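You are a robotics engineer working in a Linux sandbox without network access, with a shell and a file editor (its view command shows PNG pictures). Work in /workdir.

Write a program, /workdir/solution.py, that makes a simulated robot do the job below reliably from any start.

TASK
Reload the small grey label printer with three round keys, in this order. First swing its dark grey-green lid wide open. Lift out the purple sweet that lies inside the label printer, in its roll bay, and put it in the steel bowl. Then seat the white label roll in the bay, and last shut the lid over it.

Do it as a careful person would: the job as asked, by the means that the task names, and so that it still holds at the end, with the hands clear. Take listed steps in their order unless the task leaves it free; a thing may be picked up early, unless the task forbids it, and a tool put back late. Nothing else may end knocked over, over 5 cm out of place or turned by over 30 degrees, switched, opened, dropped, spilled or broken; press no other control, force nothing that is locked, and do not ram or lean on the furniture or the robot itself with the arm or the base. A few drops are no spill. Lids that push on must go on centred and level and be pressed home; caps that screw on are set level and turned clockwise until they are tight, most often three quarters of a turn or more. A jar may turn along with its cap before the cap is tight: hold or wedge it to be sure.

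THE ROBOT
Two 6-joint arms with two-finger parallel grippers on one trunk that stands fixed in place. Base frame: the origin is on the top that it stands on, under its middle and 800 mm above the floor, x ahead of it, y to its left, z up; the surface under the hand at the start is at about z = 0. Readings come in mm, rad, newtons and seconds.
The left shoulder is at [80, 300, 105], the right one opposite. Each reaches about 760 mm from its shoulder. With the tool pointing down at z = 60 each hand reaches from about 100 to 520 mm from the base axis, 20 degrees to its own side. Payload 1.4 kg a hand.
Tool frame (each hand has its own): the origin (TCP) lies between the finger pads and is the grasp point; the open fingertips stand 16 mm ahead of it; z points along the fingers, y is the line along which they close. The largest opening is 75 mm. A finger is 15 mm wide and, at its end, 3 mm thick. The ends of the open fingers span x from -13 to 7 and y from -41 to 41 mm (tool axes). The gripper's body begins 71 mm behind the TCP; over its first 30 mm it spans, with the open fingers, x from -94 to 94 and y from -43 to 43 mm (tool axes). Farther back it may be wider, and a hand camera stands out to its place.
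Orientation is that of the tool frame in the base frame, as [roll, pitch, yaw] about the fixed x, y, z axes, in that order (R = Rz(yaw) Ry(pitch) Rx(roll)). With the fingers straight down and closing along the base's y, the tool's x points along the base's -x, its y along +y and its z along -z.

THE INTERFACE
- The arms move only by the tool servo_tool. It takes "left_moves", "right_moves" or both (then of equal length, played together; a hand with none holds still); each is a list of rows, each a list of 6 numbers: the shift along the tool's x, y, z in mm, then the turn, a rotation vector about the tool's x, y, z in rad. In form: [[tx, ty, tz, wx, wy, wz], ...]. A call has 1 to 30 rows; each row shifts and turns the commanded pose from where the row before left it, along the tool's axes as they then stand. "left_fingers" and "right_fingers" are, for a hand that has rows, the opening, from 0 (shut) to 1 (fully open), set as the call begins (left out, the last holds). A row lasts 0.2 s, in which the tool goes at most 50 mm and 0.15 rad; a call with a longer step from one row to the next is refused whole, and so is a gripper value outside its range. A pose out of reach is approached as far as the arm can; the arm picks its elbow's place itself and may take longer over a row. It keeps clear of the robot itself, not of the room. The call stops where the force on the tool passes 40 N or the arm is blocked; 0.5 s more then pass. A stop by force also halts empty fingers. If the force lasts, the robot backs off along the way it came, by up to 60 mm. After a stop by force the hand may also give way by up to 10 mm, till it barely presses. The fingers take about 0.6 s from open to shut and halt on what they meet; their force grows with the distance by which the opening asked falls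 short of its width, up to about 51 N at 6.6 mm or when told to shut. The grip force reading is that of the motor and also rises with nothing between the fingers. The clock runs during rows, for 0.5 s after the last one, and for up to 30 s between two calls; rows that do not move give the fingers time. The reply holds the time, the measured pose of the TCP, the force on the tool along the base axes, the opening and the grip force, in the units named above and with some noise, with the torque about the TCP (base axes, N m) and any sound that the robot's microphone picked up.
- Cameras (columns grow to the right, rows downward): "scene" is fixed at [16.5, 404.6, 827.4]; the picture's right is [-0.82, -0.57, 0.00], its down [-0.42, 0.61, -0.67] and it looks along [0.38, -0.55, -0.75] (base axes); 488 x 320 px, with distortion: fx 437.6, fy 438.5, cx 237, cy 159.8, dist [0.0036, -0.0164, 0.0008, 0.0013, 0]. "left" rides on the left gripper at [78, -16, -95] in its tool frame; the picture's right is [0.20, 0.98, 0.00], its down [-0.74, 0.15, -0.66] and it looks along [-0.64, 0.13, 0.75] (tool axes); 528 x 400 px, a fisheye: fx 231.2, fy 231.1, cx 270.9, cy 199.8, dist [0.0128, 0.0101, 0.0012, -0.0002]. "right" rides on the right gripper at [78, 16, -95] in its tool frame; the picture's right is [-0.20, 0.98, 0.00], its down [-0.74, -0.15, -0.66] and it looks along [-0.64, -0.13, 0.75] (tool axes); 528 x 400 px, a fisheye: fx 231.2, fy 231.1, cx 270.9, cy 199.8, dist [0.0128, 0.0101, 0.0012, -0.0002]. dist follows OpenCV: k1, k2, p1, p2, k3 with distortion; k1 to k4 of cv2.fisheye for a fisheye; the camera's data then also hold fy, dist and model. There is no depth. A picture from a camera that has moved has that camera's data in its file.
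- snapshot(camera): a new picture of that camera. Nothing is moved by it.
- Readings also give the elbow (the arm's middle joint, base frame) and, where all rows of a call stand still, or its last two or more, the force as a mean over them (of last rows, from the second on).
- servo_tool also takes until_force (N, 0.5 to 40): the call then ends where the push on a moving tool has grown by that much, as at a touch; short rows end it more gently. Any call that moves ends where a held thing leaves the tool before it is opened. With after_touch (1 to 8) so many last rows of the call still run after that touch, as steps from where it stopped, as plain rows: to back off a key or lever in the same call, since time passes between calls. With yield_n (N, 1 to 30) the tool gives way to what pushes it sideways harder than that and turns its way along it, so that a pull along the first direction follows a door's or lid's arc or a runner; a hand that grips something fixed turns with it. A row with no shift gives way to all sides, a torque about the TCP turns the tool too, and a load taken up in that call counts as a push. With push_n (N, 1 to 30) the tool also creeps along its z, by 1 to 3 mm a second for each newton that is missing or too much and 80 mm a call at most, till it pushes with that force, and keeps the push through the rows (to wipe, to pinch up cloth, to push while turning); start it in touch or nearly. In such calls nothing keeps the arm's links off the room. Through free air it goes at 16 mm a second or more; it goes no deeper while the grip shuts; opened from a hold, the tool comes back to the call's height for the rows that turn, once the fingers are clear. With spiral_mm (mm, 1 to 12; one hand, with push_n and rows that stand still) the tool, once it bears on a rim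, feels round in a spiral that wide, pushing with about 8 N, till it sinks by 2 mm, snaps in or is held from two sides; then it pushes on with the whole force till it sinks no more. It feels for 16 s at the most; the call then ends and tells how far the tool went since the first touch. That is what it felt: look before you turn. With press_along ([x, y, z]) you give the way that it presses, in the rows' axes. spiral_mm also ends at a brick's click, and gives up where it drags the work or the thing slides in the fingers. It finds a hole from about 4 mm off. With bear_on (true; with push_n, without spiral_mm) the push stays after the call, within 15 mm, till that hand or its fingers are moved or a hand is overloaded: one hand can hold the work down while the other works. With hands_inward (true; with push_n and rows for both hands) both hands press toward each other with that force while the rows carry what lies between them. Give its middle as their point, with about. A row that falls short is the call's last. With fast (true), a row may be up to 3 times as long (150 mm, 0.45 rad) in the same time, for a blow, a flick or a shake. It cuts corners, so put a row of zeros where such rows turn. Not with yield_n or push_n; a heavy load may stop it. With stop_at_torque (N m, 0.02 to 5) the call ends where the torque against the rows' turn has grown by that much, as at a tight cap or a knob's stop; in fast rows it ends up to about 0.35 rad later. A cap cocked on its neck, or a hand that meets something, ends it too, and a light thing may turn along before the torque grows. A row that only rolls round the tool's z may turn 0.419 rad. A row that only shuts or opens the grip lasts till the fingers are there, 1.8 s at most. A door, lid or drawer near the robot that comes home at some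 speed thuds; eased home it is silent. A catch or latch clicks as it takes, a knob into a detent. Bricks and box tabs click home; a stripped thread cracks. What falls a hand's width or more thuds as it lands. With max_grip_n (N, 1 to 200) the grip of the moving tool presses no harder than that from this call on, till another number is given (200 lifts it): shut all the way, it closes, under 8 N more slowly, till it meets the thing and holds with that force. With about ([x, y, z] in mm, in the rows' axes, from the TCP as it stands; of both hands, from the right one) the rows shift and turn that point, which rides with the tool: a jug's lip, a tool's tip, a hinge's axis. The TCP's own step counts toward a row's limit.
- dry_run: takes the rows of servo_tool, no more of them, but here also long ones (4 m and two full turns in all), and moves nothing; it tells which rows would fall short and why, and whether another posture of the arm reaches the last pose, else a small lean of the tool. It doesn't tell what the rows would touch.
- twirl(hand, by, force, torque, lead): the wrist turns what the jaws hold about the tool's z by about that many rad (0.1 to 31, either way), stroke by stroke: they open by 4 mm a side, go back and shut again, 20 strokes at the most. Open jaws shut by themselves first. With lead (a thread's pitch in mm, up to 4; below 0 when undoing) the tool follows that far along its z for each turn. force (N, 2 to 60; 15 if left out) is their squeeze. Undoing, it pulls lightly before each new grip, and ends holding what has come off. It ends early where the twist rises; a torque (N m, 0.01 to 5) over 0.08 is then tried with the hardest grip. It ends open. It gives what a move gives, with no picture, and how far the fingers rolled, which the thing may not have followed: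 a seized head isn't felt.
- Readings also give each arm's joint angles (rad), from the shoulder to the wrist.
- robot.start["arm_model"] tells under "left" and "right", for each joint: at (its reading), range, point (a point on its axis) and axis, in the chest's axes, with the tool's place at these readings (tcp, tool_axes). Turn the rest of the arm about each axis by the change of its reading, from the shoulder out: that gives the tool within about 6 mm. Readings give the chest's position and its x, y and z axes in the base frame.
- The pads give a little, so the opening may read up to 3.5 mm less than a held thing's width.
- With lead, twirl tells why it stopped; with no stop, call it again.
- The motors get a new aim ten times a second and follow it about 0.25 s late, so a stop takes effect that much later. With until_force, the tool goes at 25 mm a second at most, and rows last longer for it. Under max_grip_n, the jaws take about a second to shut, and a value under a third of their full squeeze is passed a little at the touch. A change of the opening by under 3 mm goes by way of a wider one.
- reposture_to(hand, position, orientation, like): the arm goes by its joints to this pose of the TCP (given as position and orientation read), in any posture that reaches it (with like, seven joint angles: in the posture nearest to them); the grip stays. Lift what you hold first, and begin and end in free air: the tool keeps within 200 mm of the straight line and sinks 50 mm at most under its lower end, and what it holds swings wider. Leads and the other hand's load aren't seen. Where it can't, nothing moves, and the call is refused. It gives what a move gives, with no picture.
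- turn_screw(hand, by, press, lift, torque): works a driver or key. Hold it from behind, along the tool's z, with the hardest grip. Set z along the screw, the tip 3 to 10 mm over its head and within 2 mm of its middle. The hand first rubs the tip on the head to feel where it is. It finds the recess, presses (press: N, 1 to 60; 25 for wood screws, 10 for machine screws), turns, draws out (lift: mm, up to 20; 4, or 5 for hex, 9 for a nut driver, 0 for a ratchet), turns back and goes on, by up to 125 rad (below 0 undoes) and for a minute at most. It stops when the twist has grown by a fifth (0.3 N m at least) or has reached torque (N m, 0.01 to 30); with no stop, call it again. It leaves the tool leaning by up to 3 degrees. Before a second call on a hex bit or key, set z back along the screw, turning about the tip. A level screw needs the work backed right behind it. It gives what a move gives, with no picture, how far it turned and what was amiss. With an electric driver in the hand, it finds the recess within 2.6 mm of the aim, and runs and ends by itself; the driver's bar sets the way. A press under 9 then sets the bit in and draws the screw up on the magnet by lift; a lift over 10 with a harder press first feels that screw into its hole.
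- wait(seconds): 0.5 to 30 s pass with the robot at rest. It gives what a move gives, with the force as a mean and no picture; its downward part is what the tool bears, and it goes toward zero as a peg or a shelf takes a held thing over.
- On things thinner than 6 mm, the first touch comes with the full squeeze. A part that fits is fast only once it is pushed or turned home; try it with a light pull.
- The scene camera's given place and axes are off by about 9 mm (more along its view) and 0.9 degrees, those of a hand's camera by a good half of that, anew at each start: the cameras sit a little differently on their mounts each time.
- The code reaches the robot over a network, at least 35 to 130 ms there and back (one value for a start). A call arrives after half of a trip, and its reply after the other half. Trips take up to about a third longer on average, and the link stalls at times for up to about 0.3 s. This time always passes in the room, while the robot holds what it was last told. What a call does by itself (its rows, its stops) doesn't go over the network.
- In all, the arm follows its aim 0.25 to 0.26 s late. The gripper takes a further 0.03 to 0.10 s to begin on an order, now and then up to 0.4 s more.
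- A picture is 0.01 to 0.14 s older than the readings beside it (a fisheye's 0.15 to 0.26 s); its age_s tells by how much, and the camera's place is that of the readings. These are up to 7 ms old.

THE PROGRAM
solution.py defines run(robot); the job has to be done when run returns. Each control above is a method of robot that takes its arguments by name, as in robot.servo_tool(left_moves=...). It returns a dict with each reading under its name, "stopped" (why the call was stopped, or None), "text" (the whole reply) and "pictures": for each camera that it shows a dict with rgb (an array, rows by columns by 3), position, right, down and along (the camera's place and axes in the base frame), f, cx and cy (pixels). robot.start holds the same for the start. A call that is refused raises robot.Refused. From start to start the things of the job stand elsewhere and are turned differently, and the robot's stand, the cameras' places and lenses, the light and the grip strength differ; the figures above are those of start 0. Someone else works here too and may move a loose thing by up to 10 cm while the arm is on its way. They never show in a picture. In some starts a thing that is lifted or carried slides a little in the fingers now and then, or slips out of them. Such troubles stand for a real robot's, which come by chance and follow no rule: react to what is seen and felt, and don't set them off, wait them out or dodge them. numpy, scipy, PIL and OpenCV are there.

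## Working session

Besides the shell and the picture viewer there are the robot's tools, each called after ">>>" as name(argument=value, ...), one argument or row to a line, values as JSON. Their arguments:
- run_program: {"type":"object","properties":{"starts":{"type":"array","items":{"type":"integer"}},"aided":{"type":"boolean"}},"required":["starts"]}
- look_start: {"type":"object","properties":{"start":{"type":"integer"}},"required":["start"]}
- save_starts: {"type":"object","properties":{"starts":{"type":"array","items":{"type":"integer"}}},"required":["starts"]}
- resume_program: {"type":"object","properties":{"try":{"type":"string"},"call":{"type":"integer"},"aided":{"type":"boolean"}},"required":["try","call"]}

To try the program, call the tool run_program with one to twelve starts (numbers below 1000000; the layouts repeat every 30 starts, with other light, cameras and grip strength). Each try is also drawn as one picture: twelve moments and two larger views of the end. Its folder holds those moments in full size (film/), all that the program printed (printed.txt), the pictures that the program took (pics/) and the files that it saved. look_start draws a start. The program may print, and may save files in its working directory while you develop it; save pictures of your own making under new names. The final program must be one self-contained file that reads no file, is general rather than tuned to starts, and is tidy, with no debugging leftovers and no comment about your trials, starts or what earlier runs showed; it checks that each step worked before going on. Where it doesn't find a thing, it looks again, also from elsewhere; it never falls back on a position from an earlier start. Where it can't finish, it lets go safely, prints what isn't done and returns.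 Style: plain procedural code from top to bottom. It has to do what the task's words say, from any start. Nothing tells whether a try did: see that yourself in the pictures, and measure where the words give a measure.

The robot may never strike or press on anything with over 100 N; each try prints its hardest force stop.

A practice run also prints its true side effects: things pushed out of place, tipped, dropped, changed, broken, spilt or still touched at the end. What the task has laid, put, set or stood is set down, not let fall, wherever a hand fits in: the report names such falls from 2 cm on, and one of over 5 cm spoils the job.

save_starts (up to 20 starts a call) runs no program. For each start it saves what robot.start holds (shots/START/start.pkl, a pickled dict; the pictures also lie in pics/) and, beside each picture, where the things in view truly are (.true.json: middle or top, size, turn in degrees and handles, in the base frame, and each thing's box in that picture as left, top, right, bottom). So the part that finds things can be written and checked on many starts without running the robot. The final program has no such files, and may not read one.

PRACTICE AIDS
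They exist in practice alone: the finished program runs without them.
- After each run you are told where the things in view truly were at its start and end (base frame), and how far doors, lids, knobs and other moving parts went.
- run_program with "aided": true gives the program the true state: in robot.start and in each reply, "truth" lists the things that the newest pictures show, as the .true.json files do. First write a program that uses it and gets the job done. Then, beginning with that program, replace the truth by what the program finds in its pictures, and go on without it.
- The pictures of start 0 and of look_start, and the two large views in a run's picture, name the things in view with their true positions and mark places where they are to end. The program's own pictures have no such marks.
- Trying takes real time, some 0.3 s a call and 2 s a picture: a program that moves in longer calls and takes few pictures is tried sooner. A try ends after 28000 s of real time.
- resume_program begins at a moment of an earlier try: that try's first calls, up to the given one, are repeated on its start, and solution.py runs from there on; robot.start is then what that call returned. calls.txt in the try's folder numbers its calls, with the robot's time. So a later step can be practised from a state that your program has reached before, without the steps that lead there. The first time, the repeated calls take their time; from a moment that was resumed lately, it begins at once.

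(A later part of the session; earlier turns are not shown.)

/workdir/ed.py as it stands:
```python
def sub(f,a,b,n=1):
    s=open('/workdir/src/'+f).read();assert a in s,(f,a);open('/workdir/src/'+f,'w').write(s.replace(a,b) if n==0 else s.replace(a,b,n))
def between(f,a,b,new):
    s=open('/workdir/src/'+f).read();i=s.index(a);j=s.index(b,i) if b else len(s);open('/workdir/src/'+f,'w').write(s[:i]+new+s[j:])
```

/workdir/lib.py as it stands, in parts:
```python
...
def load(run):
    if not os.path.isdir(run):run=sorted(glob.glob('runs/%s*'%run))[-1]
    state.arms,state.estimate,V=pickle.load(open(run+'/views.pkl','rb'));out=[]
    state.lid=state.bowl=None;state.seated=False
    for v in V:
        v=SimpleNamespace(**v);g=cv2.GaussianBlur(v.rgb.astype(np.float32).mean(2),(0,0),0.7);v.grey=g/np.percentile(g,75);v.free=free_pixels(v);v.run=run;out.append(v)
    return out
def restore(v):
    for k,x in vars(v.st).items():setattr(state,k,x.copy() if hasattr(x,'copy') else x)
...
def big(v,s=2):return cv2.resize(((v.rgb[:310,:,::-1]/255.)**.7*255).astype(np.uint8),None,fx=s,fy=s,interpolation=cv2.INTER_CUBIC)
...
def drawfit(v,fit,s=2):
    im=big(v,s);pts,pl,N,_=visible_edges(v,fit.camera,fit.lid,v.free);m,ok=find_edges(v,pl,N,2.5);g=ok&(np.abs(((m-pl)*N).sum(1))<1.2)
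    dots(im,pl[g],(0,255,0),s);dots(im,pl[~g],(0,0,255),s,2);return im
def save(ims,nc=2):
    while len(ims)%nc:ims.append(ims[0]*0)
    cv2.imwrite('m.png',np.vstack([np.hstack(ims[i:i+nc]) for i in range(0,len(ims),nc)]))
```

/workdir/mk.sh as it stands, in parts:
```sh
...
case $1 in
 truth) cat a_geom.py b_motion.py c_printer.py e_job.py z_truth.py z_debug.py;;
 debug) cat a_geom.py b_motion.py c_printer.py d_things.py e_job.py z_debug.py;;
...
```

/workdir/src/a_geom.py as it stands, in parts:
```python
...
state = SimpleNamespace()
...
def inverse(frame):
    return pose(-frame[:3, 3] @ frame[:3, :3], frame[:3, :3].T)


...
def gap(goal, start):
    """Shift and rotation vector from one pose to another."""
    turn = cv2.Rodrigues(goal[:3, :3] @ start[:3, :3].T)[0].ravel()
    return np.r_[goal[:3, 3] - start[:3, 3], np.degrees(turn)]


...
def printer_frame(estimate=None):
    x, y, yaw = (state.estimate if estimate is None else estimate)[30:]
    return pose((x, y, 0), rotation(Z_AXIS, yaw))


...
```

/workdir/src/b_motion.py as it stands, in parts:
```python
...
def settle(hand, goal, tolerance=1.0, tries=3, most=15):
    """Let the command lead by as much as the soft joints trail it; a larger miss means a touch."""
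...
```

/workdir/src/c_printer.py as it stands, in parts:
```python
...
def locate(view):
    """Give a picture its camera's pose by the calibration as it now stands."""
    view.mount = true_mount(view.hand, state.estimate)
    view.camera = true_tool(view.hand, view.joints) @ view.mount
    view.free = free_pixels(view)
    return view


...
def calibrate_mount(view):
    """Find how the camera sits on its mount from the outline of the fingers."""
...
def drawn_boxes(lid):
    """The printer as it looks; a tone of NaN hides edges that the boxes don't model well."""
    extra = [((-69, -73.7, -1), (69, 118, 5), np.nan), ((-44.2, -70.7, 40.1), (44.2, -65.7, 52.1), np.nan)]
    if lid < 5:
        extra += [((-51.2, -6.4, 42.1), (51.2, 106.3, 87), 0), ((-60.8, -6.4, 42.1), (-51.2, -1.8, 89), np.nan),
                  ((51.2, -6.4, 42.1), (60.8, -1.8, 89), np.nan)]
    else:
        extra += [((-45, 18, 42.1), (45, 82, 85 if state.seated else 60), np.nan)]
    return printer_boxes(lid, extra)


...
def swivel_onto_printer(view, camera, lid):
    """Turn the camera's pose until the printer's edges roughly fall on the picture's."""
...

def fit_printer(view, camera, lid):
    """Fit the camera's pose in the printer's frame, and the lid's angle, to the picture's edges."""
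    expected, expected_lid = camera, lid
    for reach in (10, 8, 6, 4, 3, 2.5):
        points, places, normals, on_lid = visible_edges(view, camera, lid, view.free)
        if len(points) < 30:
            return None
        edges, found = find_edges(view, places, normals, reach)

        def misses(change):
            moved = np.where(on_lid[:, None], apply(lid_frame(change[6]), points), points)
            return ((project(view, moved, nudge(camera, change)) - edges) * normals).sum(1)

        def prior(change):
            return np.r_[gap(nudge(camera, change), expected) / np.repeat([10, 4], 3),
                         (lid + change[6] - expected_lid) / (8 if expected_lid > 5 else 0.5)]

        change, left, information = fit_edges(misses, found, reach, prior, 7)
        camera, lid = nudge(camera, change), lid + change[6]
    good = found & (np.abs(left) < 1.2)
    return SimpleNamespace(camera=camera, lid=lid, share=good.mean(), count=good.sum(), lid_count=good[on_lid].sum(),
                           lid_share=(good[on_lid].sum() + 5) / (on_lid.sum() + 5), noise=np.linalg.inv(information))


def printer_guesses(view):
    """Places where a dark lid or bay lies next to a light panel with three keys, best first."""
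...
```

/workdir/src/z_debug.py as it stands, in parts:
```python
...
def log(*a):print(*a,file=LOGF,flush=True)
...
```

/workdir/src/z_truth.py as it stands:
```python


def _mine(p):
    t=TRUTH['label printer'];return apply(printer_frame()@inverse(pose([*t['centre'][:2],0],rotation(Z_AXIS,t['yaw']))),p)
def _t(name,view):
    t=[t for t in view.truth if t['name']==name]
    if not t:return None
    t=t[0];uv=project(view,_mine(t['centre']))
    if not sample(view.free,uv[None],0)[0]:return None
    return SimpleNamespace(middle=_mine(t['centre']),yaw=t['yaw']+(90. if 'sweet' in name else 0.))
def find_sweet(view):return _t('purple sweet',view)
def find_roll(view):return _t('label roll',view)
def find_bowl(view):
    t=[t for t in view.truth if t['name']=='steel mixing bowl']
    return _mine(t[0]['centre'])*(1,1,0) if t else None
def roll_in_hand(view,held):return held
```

```bash
cd /workdir
cat > lg.sh <<'E'
#!/bin/bash
# lg.sh RUN [grep pattern]
f=$(ls -d /workdir/runs/$1* | tail -1)/log.txt
sed 's/ z\[[^]]*\]//g; s/  */ /g' $f | grep -v "^settle.*True" | grep -E "${2:-.}" | cut -c1-${3:-170}
E
chmod +x lg.sh; ./lg.sh 011_start16 | sed -n '18,42p'; for s in 20 11 6; do echo == $s; ./lg.sh 011_start$s "False|None|heard|stopped|reach|set_fingers.* 0 |pick_up|plan_swing|\[2[47] P"; done
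```

```text
travel left P[193.2 -91.1 170.8] -> True t32.0 e[-0.9 -1.3 0.2 -0. 0.4 -0.3] F[ 0. 5. -2.] w74.7/0 
 view 5 left ['run', 'survey', 'calibrate'] t 32.0 lid true -0.0
see_printer -> True 0.98 n184 lid 0.0 (1.00 n63) [264.8 -91.6 230.3] 
travel left P[402.9 208.2 204.5] -> True t36.5 e[-2. 1.2 -0.4 0.1 0.1 0.3] F[ 2. -1. 2.] w74.7/0 
 view 6 left ['survey', 'locate_bowl', 'search'] t 36.5 lid true -0.0
find_bowl -> [525.8 98.9 0. ] 
travel left P[330. 285.1 200. ] -> True t38.2 e[ 0.3 -1.5 0.2 0. -0.2 -0.4] F[4. 0. 3.] w74.7/0 
travel right P[ 244. -125.1 196.1] -> True t40.8 e[-1.4 -0. 1. 0.2 0.1 -0.2] F[2. 3. 3.] w75.0/0 
 view 7 right ['run', 'survey', 'calibrate'] t 40.8 lid true -0.0
see_printer -> True 0.98 n231 lid 0.2 (1.00 n71) [268.6 -90.5 230.7] 
travel right P[198.9 -77.6 170.8] -> True t45.0 e[-0.3 -0.2 -0.1 0.1 0.3 0.2] F[ 0. -1. -0.] w75.0/0 
 view 8 right ['run', 'survey', 'calibrate'] t 45.0 lid true -0.0
see_printer -> True 0.97 n208 lid 0.2 (1.00 n74) [267.1 -90.1 230.5] 
travel right P[ 289.5 -174.9 170.8] -> True t51.6 e[ 0. -0.9 0.4 -0.4 -0.2 -0. ] F[ 2. -1. 1.] w75.0/0 
 view 9 right ['run', 'survey', 'calibrate'] t 51.6 lid true -0.0
see_printer -> True 0.92 n163 lid 0.1 (0.91 n81) [264.3 -90.4 230.1] 
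plan_swing -> ('right', 1, 79, 100) (2.3s)
set_fingers right 30 -> True t55.8 e[-0.3 0.1 0.7 -0.2 -0.1 -0. ] F[ 0. -1. -0.] w29.6/0 
travel right P[ 227.4 -136.8 119. ] -> True t59.9 e[ 0. -1.1 -0.6 -0.2 0.1 0.3] F[0. 0. 2.] w29.6/0 
 view 10 right ['run', 'open_lid', 'swing_lid'] t 59.9 lid true -0.0
see_printer -> False (2.7s)
travel right P[ 243.6 -124. 196.1] -> True t66.8 e[ 0.6 0.4 -0. 0.4 -0.4 0.1] F[-2. -2. -2.] w29.6/0 
 view 11 right ['open_lid', 'swing_lid', 'look_at_printer'] t 66.8 lid true -0.0
see_printer -> True 0.98 n230 lid 0.1 (1.00 n72) [264.5 -89.7 230.2] 
plan_swing -> ('right', 1, 79, 100) (1.7s)
== 20
plan_swing -> ('right', 1, 75, 103) (1.6s)
see_printer -> False (2.8s)
plan_swing -> ('right', 1, 75, 103) (1.5s)
set_fingers right 0 30 -> True t71.7 e[-0.6 1.2 0.6 0.5 -0.1 0.3] F[-3. -2. 5.] w5.8/29 
slide right [27 P[384.7 -92.4 191.4]] -> True t77.7 e[-0.7 0.7 0.6 0.1 -0.5 0.2] F[-4. 2. 0.] w5.8/29 
 view 13 left ['run', 'move_sweet', 'pick_up'] t 96.4 lid true 103.0
set_fingers left 0 18 -> True t104.5 e[ 0.4 -0.6 -0.5 -0.3 0.1 -0.3] F[ 0. -0. 3.] w23.2/15 
pick_up -> P[-1.3 0. 12. ] (1.8s)
 view 17 right ['run', 'seat_roll', 'pick_up'] t 130.8 lid true 103.2
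set_fingers right 0 25 -> True t137.9 e[-0.3 -0.6 -0.5 -0.2 0.1 0. ] F[-0. -0. -1.] w42.2/22 
pick_up -> P[0.2 0. 5.8] 
plan_swing -> ('right', 1, 75, 0) 
set_fingers right 0 30 -> True t178.0 e[ 0.9 0.4 1.2 0.1 0. -0.1] F[-0. -0. 2.] w5.6/29 
slide right [27 P[269.4 4.6 125.6]] -> True t184.0 e[-0.4 0.4 -1.8 -0.8 -0.2 0.5] F[-4. -5. 5.] w5.5/29 
slide right [24 P[266.2 7.4 109.6]] -> True t189.4 e[-0.4 -0.5 0.8 -0.5 0.1 0. ] F[-4. -7. 6.] w5.6/29 
== 11
plan_swing -> ('right', 1, 75, 103) (1.3s)
set_fingers right 0 30 -> True t54.2 e[0.4 1.3 0.9 0.3 0.2 0.2] F[ 0. 1. -0.] w5.5/32 
slide right [27 P[385.6 -92.7 191.4]] -> True t60.2 e[-1. 1.9 0.5 -0.4 -0.7 0.3] F[-2. 2. 2.] w5.5/32 
 view 11 left ['run', 'move_sweet', 'pick_up'] t 78.9 lid true 102.8
settle left P[297.1 -20. 60. ] 1.2 1 4 -> False t82.8 e[-2.7 2. 5.5 0.3 0.1 0.1] F[-6. -1. 19.] w34.8/0 
set_fingers left 0 18 -> True t85.8 e[-2.1 6.9 5. 1.3 -0.1 -0.6] F[-6. 1. 17.] w23.5/15 
pick_up -> P[-2.9 0. 18.7] (1.5s)
 view 15 right ['run', 'seat_roll', 'pick_up'] t 111.4 lid true 103.0
slide right [1 P[ 136.5 -191.7 27.5]] 8 -> False t115.1 e[0. 0. 0. 0. 0. 0.] F[ 0. -1. 2.] w61.8/0 ["right hand out of reach, approached as far as the arm can: row 4 (row
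pick_up -> None 
travel right P[ 106.8 -233.2 141. ] -> False t118.9 e[ 0.3 0.3 -1.3 0. 0.1 -0.3] F[1. 1. 1.] w74.8/0 
travel right P[ 93.2 -252.6 129.9] -> False t118.9 e[ 0.3 0.3 -1.3 0. 0.1 -0.3] F[1. 1. 1.] w74.8/0 
travel right P[ 139.1 -197.2 97.2] [1 P[ 136.5 -191.7 27.5]] 40 -> False t123.7 e[ 0.4 0.1 -1.2 0.3 0.4 0.1] F[-0. 1. -1.] w62.0/0 
travel right P[ 136.2 -191.2 97.5] [1 P[ 136.2 -191.2 27.5]] 40 -> False t123.7 e[ 0.4 0.1 -1.2 0.3 0.4 0.1] F[-0. 1. -1.] w62.0/0 
 view 17 right ['run', 'seat_roll', 'pick_up'] t 127.9 lid true 103.0
set_fingers right 0 25 -> True t135.2 e[-1.3 -0. -1. -0.1 0.3 -0.3] F[ 0. -0. -0.] w42.4/26 
pick_up -> P[0.5 0. 5.3] 
plan_swing -> ('right', 1, 75, 0) 
set_fingers right 0 30 -> True t171.8 e[ 1.3 -1. 0.5 -0. -0.1 -0.2] F[-0. -1. 2.] w5.8/32 
slide right [27 P[268.9 4.5 125.6]] -> True t177.8 e[ 0.1 -0.1 1.7 0. 0.1 -0.1] F[-2. -3. 2.] w5.6/32 
slide right [24 P[265.6 7.2 109.6]] -> True t183.3 e[ 1.5 1.2 2.4 0.6 0.1 -0.3] F[-6. -8. 8.] w5.6/32 
== 6
plan_swing -> ('right', 1, 71, 103) (1.4s)
set_fingers right 0 30 -> True t54.8 e[-0.7 0.1 0.4 0.2 0.1 0.2] F[-0. -1. 0.] w5.8/33 
slide right [27 P[385.9 -42.4 191.2]] -> True t60.9 e[-0.6 1.2 0. -0.2 -0.3 -0. ] F[-2. 2. 1.] w5.9/34 
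 view 11 left ['run', 'move_sweet', 'pick_up'] t 79.6 lid true 103.1
set_fingers left 0 18 -> True t86.1 e[-0.4 -0.6 -0.4 0. 0.1 0. ] F[ 0. 0. -0.] w23.5/14 
pick_up -> P[-1.9 0. 12.5] (1.8s)
 view 15 right ['run', 'seat_roll', 'pick_up'] t 115.2 lid true 103.2
set_fingers right 0 25 -> True t121.8 e[ 0.5 0.1 0.2 -0.1 0.2 -0.1] F[-0. 0. -1.] w42.4/27 
pick_up -> P[0.4 0. 6.5] 
plan_swing -> ('right', 1, 71, 0) 
set_fingers right 0 30 -> True t162.1 e[ 0.5 -0.8 1.3 0.2 -0.1 -0.2] F[4. 1. 0.] w5.9/32 
slide right [27 P[270. 56.9 126.5]] -> True t168.1 e[-0.5 -1.1 -0.6 -0.3 0. -0. ] F[ 1. -1. 2.] w5.9/32 
slide right [24 P[266.6 59.8 110.6]] -> True t173.7 e[ 0. -1.4 0.6 0.2 0.2 0.1] F[-3. -7. 3.] w5.8/33 
```

```bash
cd /workdir && cat > t5.py <<'E'
exec(open('lib.py').read())
ims=[]
for run,i in(('011_start16',10),('011_start20',8),('011_start16',0),('011_start16',1)):
    V=load(run);v=V[i];restore(v);locate(v)
    if state.lid is None:ims.append(big(v,1.4));continue
    c=inverse(printer_frame())@v.camera;f=fit_printer(v,c,0);print(i,f and (f.share,f.count,f.lid,f.lid_share,gap(f.camera,c)));ims.append(drawfit(v,f,1.4))
save(ims)
E
python3 t5.py; for s in 20 11 6; do grep -A9 "'move_sweet', 'pick_up'" runs/011_start$s/log.txt | grep -E "see_printer|find_sweet|\] 8 ->" | cut -c1-150; done; ./lg.sh 011_start16 | sed -n '3,12p'
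```

```text
10 (np.float64(0.6060606060606061), np.int64(100), np.float64(-1.0299555431827432), np.float64(1.0), array([-12.3,  -4.2,  -2.4,  -0.2,   0.5,  -5. ]))
8 (np.float64(0.5397727272727273), np.int64(95), np.float64(-0.827101486497436), np.float64(1.0), array([ -8.7, -15.5,   2.9,  -0.2,  -2.8,  -6.5]))
see_printer -> True 0.91 n145 lid 102.8 (0.88 n61) [267.    8.8 229.8] 
find_sweet -> middle=[304.9 -22.3  49. ] yaw=0.0  
slide left [1 P[298.3 -20.7  60. ] z[ 41. -10. -91.]] 8 -> True t101.1 e[ 0.8  0.3  0.9  0.1 -0.1  0.2] F[0. 0. 0.] w34.9/0  
see_printer -> True 0.92 n171 lid 102.6 (0.89 n80) [266.6   9.2 230.2] 
find_sweet -> middle=[303.7 -21.7  49. ] yaw=0.0  
slide left [1 P[297.1 -20.   60. ] z[ 41. -10. -91.]] 8 -> True t82.8 e[-2.7  2.   5.5  0.3  0.1  0.1] F[-6. -1. 19.] w34.8/0  
see_printer -> True 0.92 n157 lid 103.0 (0.88 n58) [267.   61.  229.6] 
find_sweet -> middle=[304.8  29.7  49. ] yaw=0.0  
slide left [1 P[298.2  31.4  60. ] z[ 41. -10. -91.]] 8 -> True t83.5 e[-0.6  0.5  0.2  0.  -0.1  0.2] F[-0. -1.  2.] w34.9/0  
travel left P[269.3 50.7 210.2] -> True t7.4 e[ 1.9 -0. -0.7 -0.2 -0.1 0.2] F[-2. 2. -2.] w74.7/0 
 view 0 left ['run', 'survey', 'find_printer'] t 7.4 lid true -0.0
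see_printer -> False (2.8s)
travel left P[355. 162.5 210.2] -> True t12.6 e[ 0.8 -0.1 0.1 -0. -0.2 0.4] F[ 3. -2. 2.] w74.7/0 
 view 1 left ['run', 'survey', 'find_printer'] t 12.6 lid true -0.0
see_printer -> False (2.8s)
travel left P[144.3 -14.3 210.2] -> True t18.7 e[-0.1 1.4 0.5 -0.4 0.2 -0.3] F[-1. 2. -3.] w74.7/0 
 view 2 left ['run', 'survey', 'find_printer'] t 18.7 lid true -0.0
see_printer -> True 0.94 n162 lid 0.1 (0.98 n57) [271.7 -79.2 230.7] (1.5s)
travel left P[260. -51.3 196.1] -> True t22.6 e[ 0.3 1.7 -0.9 0.1 0. 0.2] F[ 4. -6. 4.] w74.7/0 
```

View /workdir/m.png

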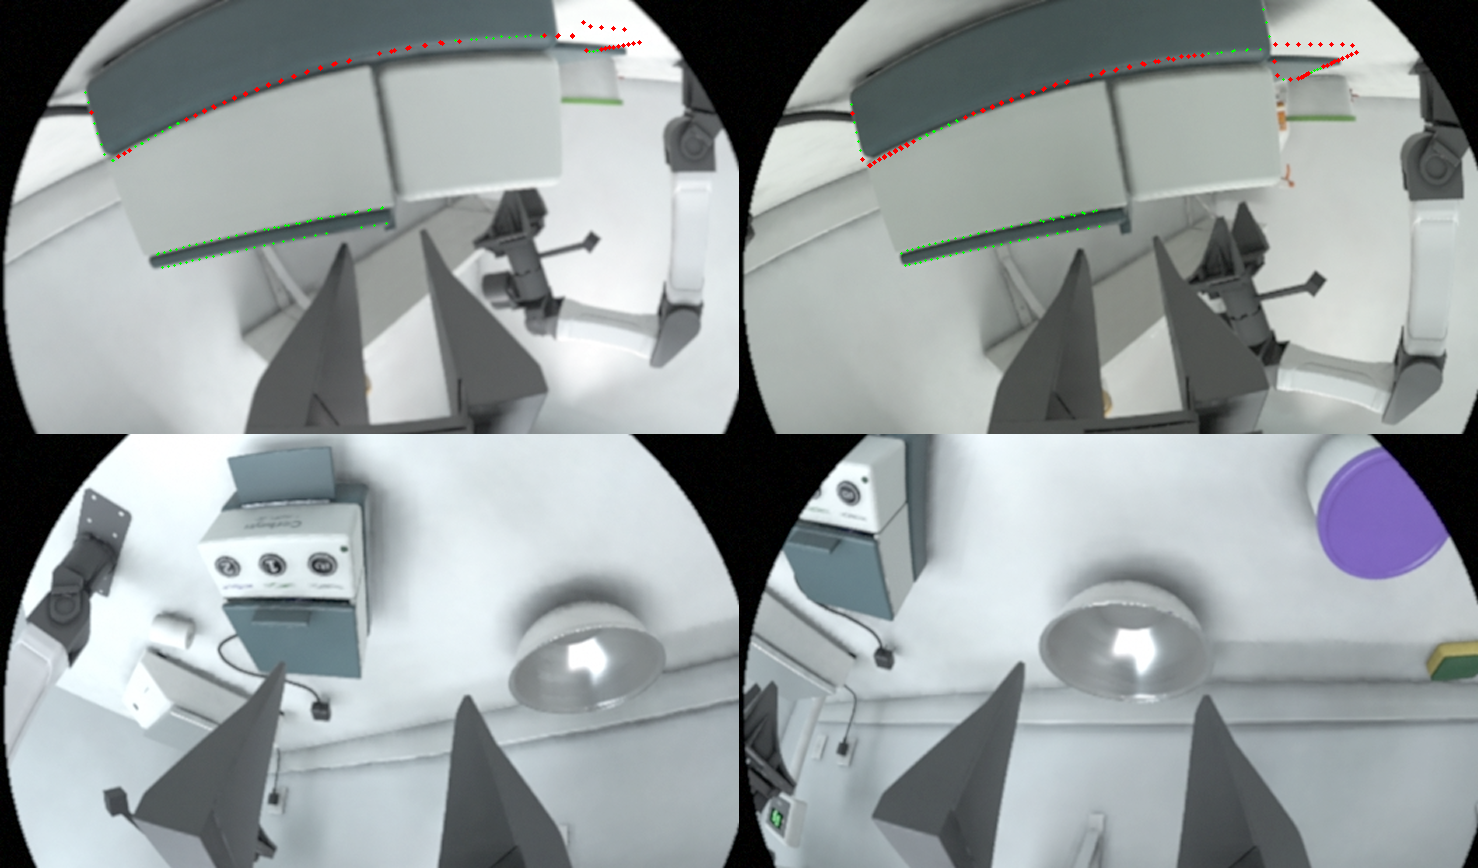

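```bash
cd /workdir && python3 - <<'E'
exec(open('/workdir/ed.py').read())
sub('c_printer.py','def fit_printer(view, camera, lid):','def fit_printer(view, camera, lid, reaches):')
sub('c_printer.py','for reach in (10, 8, 6, 4, 3, 2.5):','for reach in reaches:')
sub('c_printer.py','''(-45, 18, 42.1), (45, 82, 85 if state.seated else 60), np.nan)]''','''(-45, 18, 42.1), (45, 82, 85 if state.seated else 60), np.nan),
                  ((-56, 105, 86), (56, 120, 97), np.nan)]''')
E
cat > t5.py <<'E'
exec(open('lib.py').read())
V=load('011_start16');v=V[0];restore(v);locate(v);calibrate_mount(v);ims=[]
for g in printer_guesses(v):
    state.estimate[30:]=g;c=inverse(printer_frame())@v.camera;c2=swivel_onto_printer(v,c,0);f=fit_printer(v,c2,0,(10,8,6,4,3,2.5));print(g,gap(c2,c),f and (round(f.share,2),f.count,round(f.lid_share,2),gap(f.camera,c)))
    if f and len(ims)<2:ims.append(drawfit(v,f,1.4))
for run,i in(('011_start16',10),('011_start20',8),('010_start0',18),('010_start0',9)):
    V=load(run);v=V[i];restore(v);locate(v)
    c=inverse(printer_frame())@v.camera
    for R in((5,4,3,2.5),(7,5,4,3,2.5)):
        f=fit_printer(v,c,state.lid,R);print(i,R,f and (round(f.share,2),f.count,round(f.lid,1),round(f.lid_share,2),gap(f.camera,c)))
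    f.camera=c;ims.append(drawfit(v,f,1.4))
save(ims)
E
python3 t5.py | sed 's/np\.[a-z0-9]*//g'
```

```text
[332.8 -29.8 144. ] [ 0.   0.   0.  -1.6  5.7  0.8] ((0.33), (72), (0.46), array([-28.2, -14.4,  15.8,   4.5,  -4.3,   2.1]))
[336.8 -33.8 136. ] [0.  0.  0.  2.8 2.5 4. ] ((0.29), (64), (0.4), array([-23.8, -34.1,   9.4,   4.2,  -1.4,  -3.8]))
[ 120.8 -257.8   88. ] [ 0.   0.   0.  -4.2  1.9 -1. ] ((0.22), (34), (0.59), array([-28.8,  -8.2, -26.7,   1.5,   2.4,  -0.6]))
[ 120.8 -249.8   96. ] [ 0.   0.   0.  -0.9  0.9 -9.2] ((0.18), (41), (0.22), array([  7.4,   5.1, -12.4,   1.1,   2.1,  -6.2]))
[ 120.8 -265.8   80. ] [ 0.   0.   0.  -1.6 10.9 -6.1] ((0.21), (47), (0.33), array([-6.1, 10.4, -9.8, -3.9, 11.6, -6.4]))
[ 124.8 -273.8   72. ] [ 0.   0.   0.  -4.4 10.8 -5.5] ((0.33), (77), (0.38), array([-21.7,  18.2, -22. ,  -9.1,  11.3,  -5.7]))
10 (5, 4, 3, 2.5) ((0.61), (99), (-1.0), (1.0), array([-12.2,  -4. ,  -2.3,  -0.2,   0.4,  -4.9]))
10 (7, 5, 4, 3, 2.5) ((0.59), (96), (-1.0), (0.98), array([-12.2,  -4.5,  -2.1,  -0.2,   0.3,  -5. ]))
8 (5, 4, 3, 2.5) ((0.54), (89), (-0.6), (1.0), array([ -9.2, -14.4,  -8.6,  -0.5,   3.1,  -5.4]))
8 (7, 5, 4, 3, 2.5) ((0.52), (87), (-0.6), (1.0), array([ -8.9, -14.4,  -7.3,  -0.5,   2.5,  -5.5]))
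18 (5, 4, 3, 2.5) ((0.72), (72), (102.8), (0.55), array([ 0.3,  1.9,  3.6,  0.2, -0.5,  0.6]))
18 (7, 5, 4, 3, 2.5) ((0.72), (72), (102.9), (0.55), array([ 0.3,  1.9,  3.4,  0.2, -0.4,  0.6]))
9 (5, 4, 3, 2.5) ((0.89), (104), (102.8), (0.93), array([-0.2,  1.2,  0.9, -0.5,  0.4,  0.2]))
9 (7, 5, 4, 3, 2.5) ((0.89), (104), (102.8), (0.93), array([-0.2,  1.2,  0.9, -0.5,  0.4,  0.2]))
```

View /workdir/m.png

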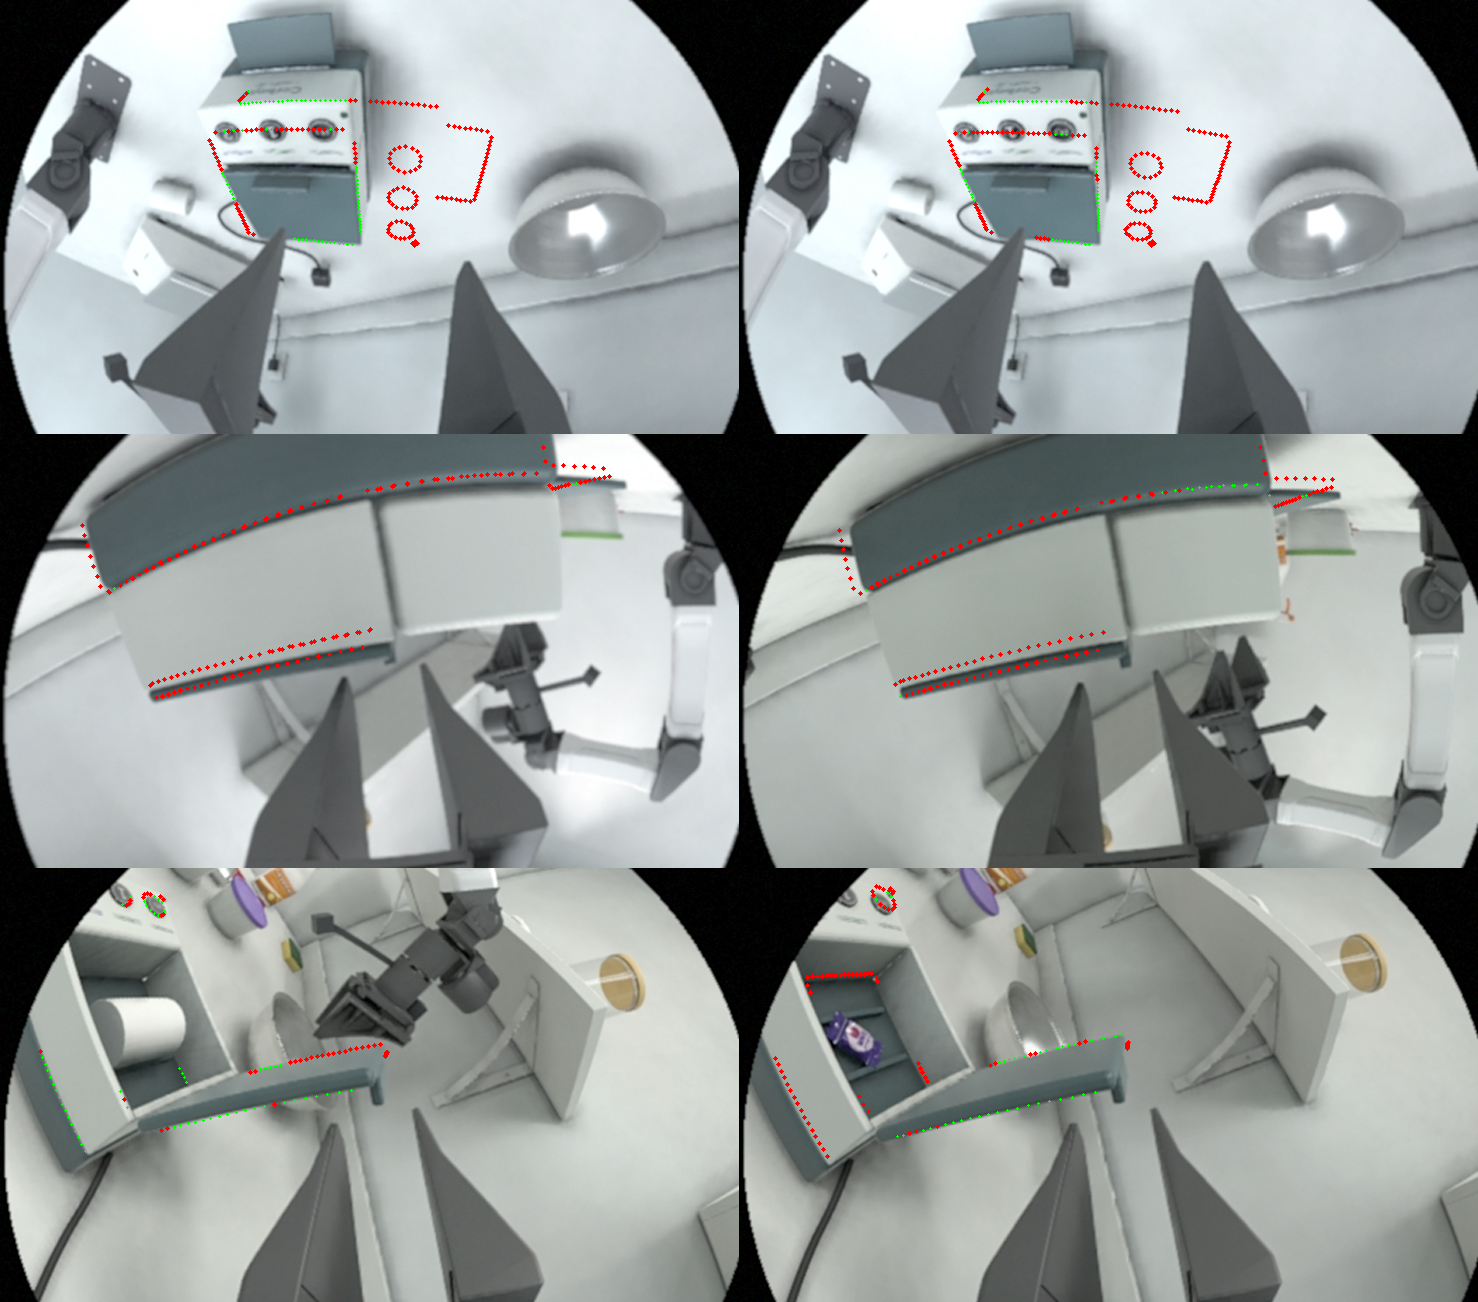

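```bash
cd /workdir && ls && wc -l src/* && cat mk.sh && cat src/a_geom.py
```

```text
D.pkl
V.pkl
__pycache__
ba.py
ba2.py
crop.py
dev
ed.py
lg.sh
lib.py
m.png
m0.png
m1.png
m2.png
mk.sh
mont.py
pics
reg.py
reg2.py
runs
shots
solution.py
src
start0
summ.py
t.py
t2.py
t3.py
t4.py
t5.py
t6.py
z.png
z.py
z2.png
  293 src/a_geom.py
  148 src/b_motion.py
  289 src/c_printer.py
  431 src/e_job.py
   37 src/z_debug.py
   16 src/z_truth.py
 1214 total
#!/bin/bash
cd /workdir/src
case $1 in
 truth) cat a_geom.py b_motion.py c_printer.py e_job.py z_truth.py z_debug.py;;
 debug) cat a_geom.py b_motion.py c_printer.py d_things.py e_job.py z_debug.py;;
 final) cat a_geom.py b_motion.py c_printer.py d_things.py e_job.py;;
esac > ../solution.py
python3 -m py_compile ../solution.py
"""Reload the label printer: lid open, sweet into the bowl, roll into the bay, lid shut.

Lengths are in mm, angles in degrees and joint angles in rad. A pose is a 4 x 4 matrix.
The printer's frame stands on the table under its middle, with y toward the hinge and z up.
The printer also serves as the target on which the arms and their cameras are calibrated.
"""
from itertools import product
from types import SimpleNamespace

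import cv2
import numpy as np
from scipy.ndimage import map_coordinates
from scipy.spatial.transform import Rotation

HANDS = ("left", "right")
SIDE = {"left": 1, "right": -1}
JOINTS = [0, 1, 3, 4, 5, 6]
X_AXIS, Y_AXIS, Z_AXIS = np.eye(3)
FULL_OPENING = 75
TIP = 16

HINGE = np.array([0, 111, 89.0])
LID_TOP = 95.4
LID_WIDE = 103
FIN_Y = 1.4
BAY_FLOOR = 39
BAY_MIDDLE = 50
SWEET_LENGTH, SWEET_WIDTH, SWEET_HEIGHT = 46, 24, 12
SWEET_OPENING = 35
ROLL_RADIUS, ROLL_LENGTH, CORE_RADIUS = 21.5, 60, 6.5
BOWL_RADIUS, BOWL_HEIGHT, BOWL_FLOOR = 94, 79, 4

state = SimpleNamespace()


class Stuck(Exception):
    """A step can't be finished."""


# ---------------------------------------------------------------- geometry

def rotation(axis, degrees):
    return cv2.Rodrigues(np.asarray(axis, float) * np.radians(degrees))[0]


def pose(position=(0, 0, 0), turn=np.eye(3)):
    result = np.eye(4)
    result[:3, :3], result[:3, 3] = turn, position
    return result


def inverse(frame):
    return pose(-frame[:3, 3] @ frame[:3, :3], frame[:3, :3].T)


def apply(frame, points):
    return np.asarray(points, float) @ frame[:3, :3].T + frame[:3, 3]


def unit(vectors):
    return vectors / (np.linalg.norm(vectors, axis=-1, keepdims=True) + 1e-12)


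def gap(goal, start):
    """Shift and rotation vector from one pose to another."""
    turn = cv2.Rodrigues(goal[:3, :3] @ start[:3, :3].T)[0].ravel()
    return np.r_[goal[:3, 3] - start[:3, 3], np.degrees(turn)]


def nudge(frame, change):
    return pose(frame[:3, 3] + change[:3], rotation(change[3:6], 1) @ frame[:3, :3])


def backed(tool, distance, rise=0):
    """The tool's pose drawn back along its fingers, and raised."""
    return pose((0, 0, rise)) @ tool @ pose((0, 0, -distance))


def pointing(yaw, tilt, lean=0):
    """Fingers down, then tipped by tilt toward the heading yaw and leaning sideways."""
    return rotation(Z_AXIS, yaw) @ rotation(X_AXIS, lean) @ rotation(Y_AXIS, 180 - tilt)


def heading(vector):
    return np.degrees(np.arctan2(vector[1], vector[0]))


def wrapped(degrees, period=360):
    return (degrees + period / 2) % period - period / 2


def lid_frame(angle):
    return pose(HINGE, rotation(X_AXIS, -angle)) @ pose(-HINGE)


def slopes(function, values):
    """A function's value and its Jacobian."""
    here = function(values)
    steps = np.eye(len(values)) * 1e-3
    return here, np.array([function(values + step) - here for step in steps]).T / 1e-3


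# ---------------------------------------------------------------- arms and their calibration

# The estimate holds, for each arm: 6 joint offsets, the camera's shift and turn on its mount
# and a shift of the whole arm; and at its end the printer's x, y and yaw.
ARM_PART = {"left": slice(0, 15), "right": slice(15, 30)}
ARM_DOUBT = [1.2] * 3 + [4] * 3 + [5] * 3 + [0.4] * 3 + [4] * 3
MOUNT = {"left": pose((78, -16, -95), rotation((-34.35, -28.0, 74.75), 1)),
         "right": pose((78, 16, -95), rotation((-29.5, -36.25, 96.85), 1))}
# The outline, in x and z, of the air over the counter in which the wrists may move.
FREE_AIR = np.float32([(-600, -100), (725, -100), (725, 220), (535, 405), (490, 405), (490, 545), (385, 545),
                       (385, 1000), (-600, 1000)])


def arm_model(start, hand):
    model = start["arm_model"][hand]
    chest = pose(start["chest position"], np.array(start["chest axes"]).T)
    return SimpleNamespace(
        at=np.array(model["at"])[JOINTS],
        limits=np.array(model["range"])[JOINTS],
        points=apply(chest, model["point"])[JOINTS],
        axes=unit(np.array(model["axis"])[JOINTS] @ chest[:3, :3].T),
        home=chest @ pose(model["tcp"], Rotation.from_matrix(np.array(model["tool_axes"]).T).as_matrix()))


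def links(hand, joints):
    arm = state.arms[hand]
    frames = [np.eye(4)]
    for point, axis, angle in zip(arm.points, arm.axes, joints - arm.at):
        turn = cv2.Rodrigues(axis * angle)[0]
        frames.append(frames[-1] @ pose(point - turn @ point, turn))
    return np.array(frames[1:])


def forward(hand, joints):
    return links(hand, joints)[-1] @ state.arms[hand].home


def solve(hand, goal, seed):
    """Joint angles for a pose of the ideal arm, or None."""
    arm = state.arms[hand]
    joints = np.array(seed, float)
    for _ in range(25):
        frames = links(hand, joints)
        tool = frames[-1] @ arm.home
        miss = gap(goal, tool) * np.repeat([1 / 200, np.pi / 180], 3)
        if np.linalg.norm(miss) < 2e-4:
            return joints
        axes = np.einsum("nij,nj->ni", frames[:, :3, :3], arm.axes)
        points = np.einsum("nij,nj->ni", frames[:, :3, :3], arm.points) + frames[:, :3, 3]
        jacobian = np.vstack([np.cross(axes, tool[:3, 3] - points).T / 200, axes.T])
        step = np.linalg.solve(jacobian.T @ jacobian + 1e-3 * np.eye(6), jacobian.T @ miss)
        joints += step * min(1, 0.5 / np.abs(step).max())
    return None


def arm_errors(hand, estimate):
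    arm, part = state.arms[hand], estimate[ARM_PART[hand]]
    offsets = np.radians(part[:6])
    return offsets, part[12:] + arm.home[:3, 3] - forward(hand, arm.at + offsets)[:3, 3]


def true_tool(hand, joints, estimate=None):
    offsets, shift = arm_errors(hand, state.estimate if estimate is None else estimate)
    return pose(shift) @ forward(hand, joints + offsets)


def true_mount(hand, estimate):
    return nudge(MOUNT[hand], estimate[ARM_PART[hand]][6:12])


def printer_frame(estimate=None):
    x, y, yaw = (state.estimate if estimate is None else estimate)[30:]
    return pose((x, y, 0), rotation(Z_AXIS, yaw))


def bearing(hand, point):
    """The heading from the arm's foot to a point."""
    return heading(point - state.arms[hand].points[0])


def joints_for(hand, goal, seed=None):
    """The joint readings at which the tool truly has this pose, and their room to the limits."""
    arm = state.arms[hand]
    offsets, shift = arm_errors(hand, state.estimate)
    if seed is None:
        seed = arm.at.copy()
        seed[0] += np.radians(bearing(hand, goal[:3, 3])) * arm.axes[0, 2]
    joints = solve(hand, pose(-shift) @ goal, seed + offsets)
    if joints is None:
        return seed, -1
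    joints -= offsets
    return joints, min(np.min(joints - arm.limits[:, 0]), np.min(arm.limits[:, 1] - joints))


def head_room(hand, joints):
    """How far the wrist's motors stay from the wall and from the shelves and cupboards on it."""
    arm, frames = state.arms[hand], links(hand, joints)
    outward = arm.axes[4] * np.sign(arm.axes[4] @ (arm.points[4] - arm.points[3]))
    motors = apply(frames[3], [arm.points[3], arm.points[4] + 25 * outward])
    return min(cv2.pointPolygonTest(FREE_AIR, (x, z), True) for x, _, z in motors.tolist()) - 45


def reach_margin(hand, poses):
    joints, least = None, np.inf
    for goal in poses:
        joints, margin = joints_for(hand, goal, joints)
        least = min(least, margin if head_room(hand, joints) > 3 else -1)
        if least < 0:
            break
    return least


def absorb(miss, noise, limit=np.inf):
    """Kalman update toward miss(estimate) = 0; refused where it is too unlikely."""
    estimate = state.estimate
    for _ in range(3):
        value, jacobian = slopes(miss, estimate)
        value = value + jacobian @ (state.estimate - estimate)
        weight = np.linalg.inv(jacobian @ state.doubt @ jacobian.T + noise)
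        gain = state.doubt @ jacobian.T @ weight
        estimate = state.estimate - gain @ value
    if value @ weight @ value > limit:
        return False
    doubt = state.doubt - gain @ jacobian @ state.doubt
    state.estimate, state.doubt = estimate, (doubt + doubt.T) / 2
    return True


def doubt_printer(shift, turn):
    state.doubt[30:, 30:] += np.diag([shift, shift, turn]) ** 2


# ---------------------------------------------------------------- shapes and room between them

# The printer's boxes: low corner, high corner, and whether they are dark (0) or light (1).
CASE = [((-61, -65.7, 0), (61, 110, 42.1), 0),
        ((-59.8, -66.2, 42.1), (59.8, -6.4, 88), 1),
        ((55.2, -6.4, 42.1), (59.8, 111, 88), 1),
        ((-59.8, -6.4, 42.1), (-55.2, 111, 88), 1),
        ((-55.2, 106.3, 42.1), (55.2, 111, 88), 1),
        ((-40.2, -111.5, 35.3), (40.2, -65.7, 37.2), 0)]
LID = ((-59.4, -2.8, 89.75), (59.4, 109.2, LID_TOP), 0)
FIN = ((-27, -3.5, LID_TOP), (27, 6.5, 113), np.nan)
KEYS = ((-50, -55, 88), (50, -32, 91), np.nan)
RIBS = [((-46, y, BAY_FLOOR), (46, y + 4, 47)) for y in (27, 69)]
BOWL_WALL = np.array([(r, np.interp(r, (45, 68, 85, 96), (2, 18, 48, 80))) for r in range(0, 97, 4)])


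def printer_boxes(lid, fixed=()):
    return ([(*box, np.eye(4)) for box in CASE] + [(*box, lid_frame(lid)) for box in (LID, FIN)]
            + [(*box, np.eye(4)) for box in fixed])


def hand_points(hand, opening):
    """Points on the outside of the gripper and its camera, in the tool's frame."""
    fingers = [(x, side * (opening / 2 + thickness), z)
               for z, low, high, thickness in ((8, -11, 8, 4), (0, -17, 8, 5), (-10, -25, 9, 7), (-20, -33, 9, 10),
                                               (-30, -42, 10, 14), (-43, -60, 10, 20), (-52, -92, 10, 24))
               for x in np.linspace(low, high, 6) for side in (-1, 1)]
    plate = product(np.linspace(-94, 10, 9), np.linspace(-45, 45, 7), (-55, -70, -85))
    motor = [(-44 + 31 * np.cos(angle), 31 * np.sin(angle), z)
             for angle in np.arange(10) * np.pi / 5 for z in range(-200, -90, 20)]
    y = MOUNT[hand][1, 3]
    camera = [(88 + dx, y + dy, -108 + dz) for dx, dz in ((20, 0), (-20, 0), (0, 20), (0, -20)) for dy in (-16, 0, 16)]
    bracket = [(x, y / 2, -115) for x in range(0, 70, 12)]
    return np.array([*fingers, *plate, *motor, *camera, *bracket], float)


def box_room(points, low, high):
    outside = np.maximum(low - points, points - high)
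    return (np.linalg.norm(np.maximum(outside, 0), axis=1) + np.minimum(outside.max(1), 0)).min()


def room(points):
    """The least distance from these points to the table, the printer and the bowl."""
    least = points[:, 2].min()
    if state.lid is not None:
        local = apply(inverse(printer_frame()), points)
        for low, high, _, frame in printer_boxes(state.lid, [KEYS])[1:]:
            least = min(least, box_room(apply(inverse(frame), local), low, high))
    if state.bowl is not None:
        section = np.c_[np.linalg.norm(points[:, :2] - state.bowl[:2], axis=1), points[:, 2]]
        least = min(least, np.linalg.norm(section[:, None] - BOWL_WALL, axis=2).min())
    return least


def hand_room(hand, poses, opening):
    points = hand_points(hand, opening)
    return room(np.vstack([apply(tool, points) for tool in poses]))
```

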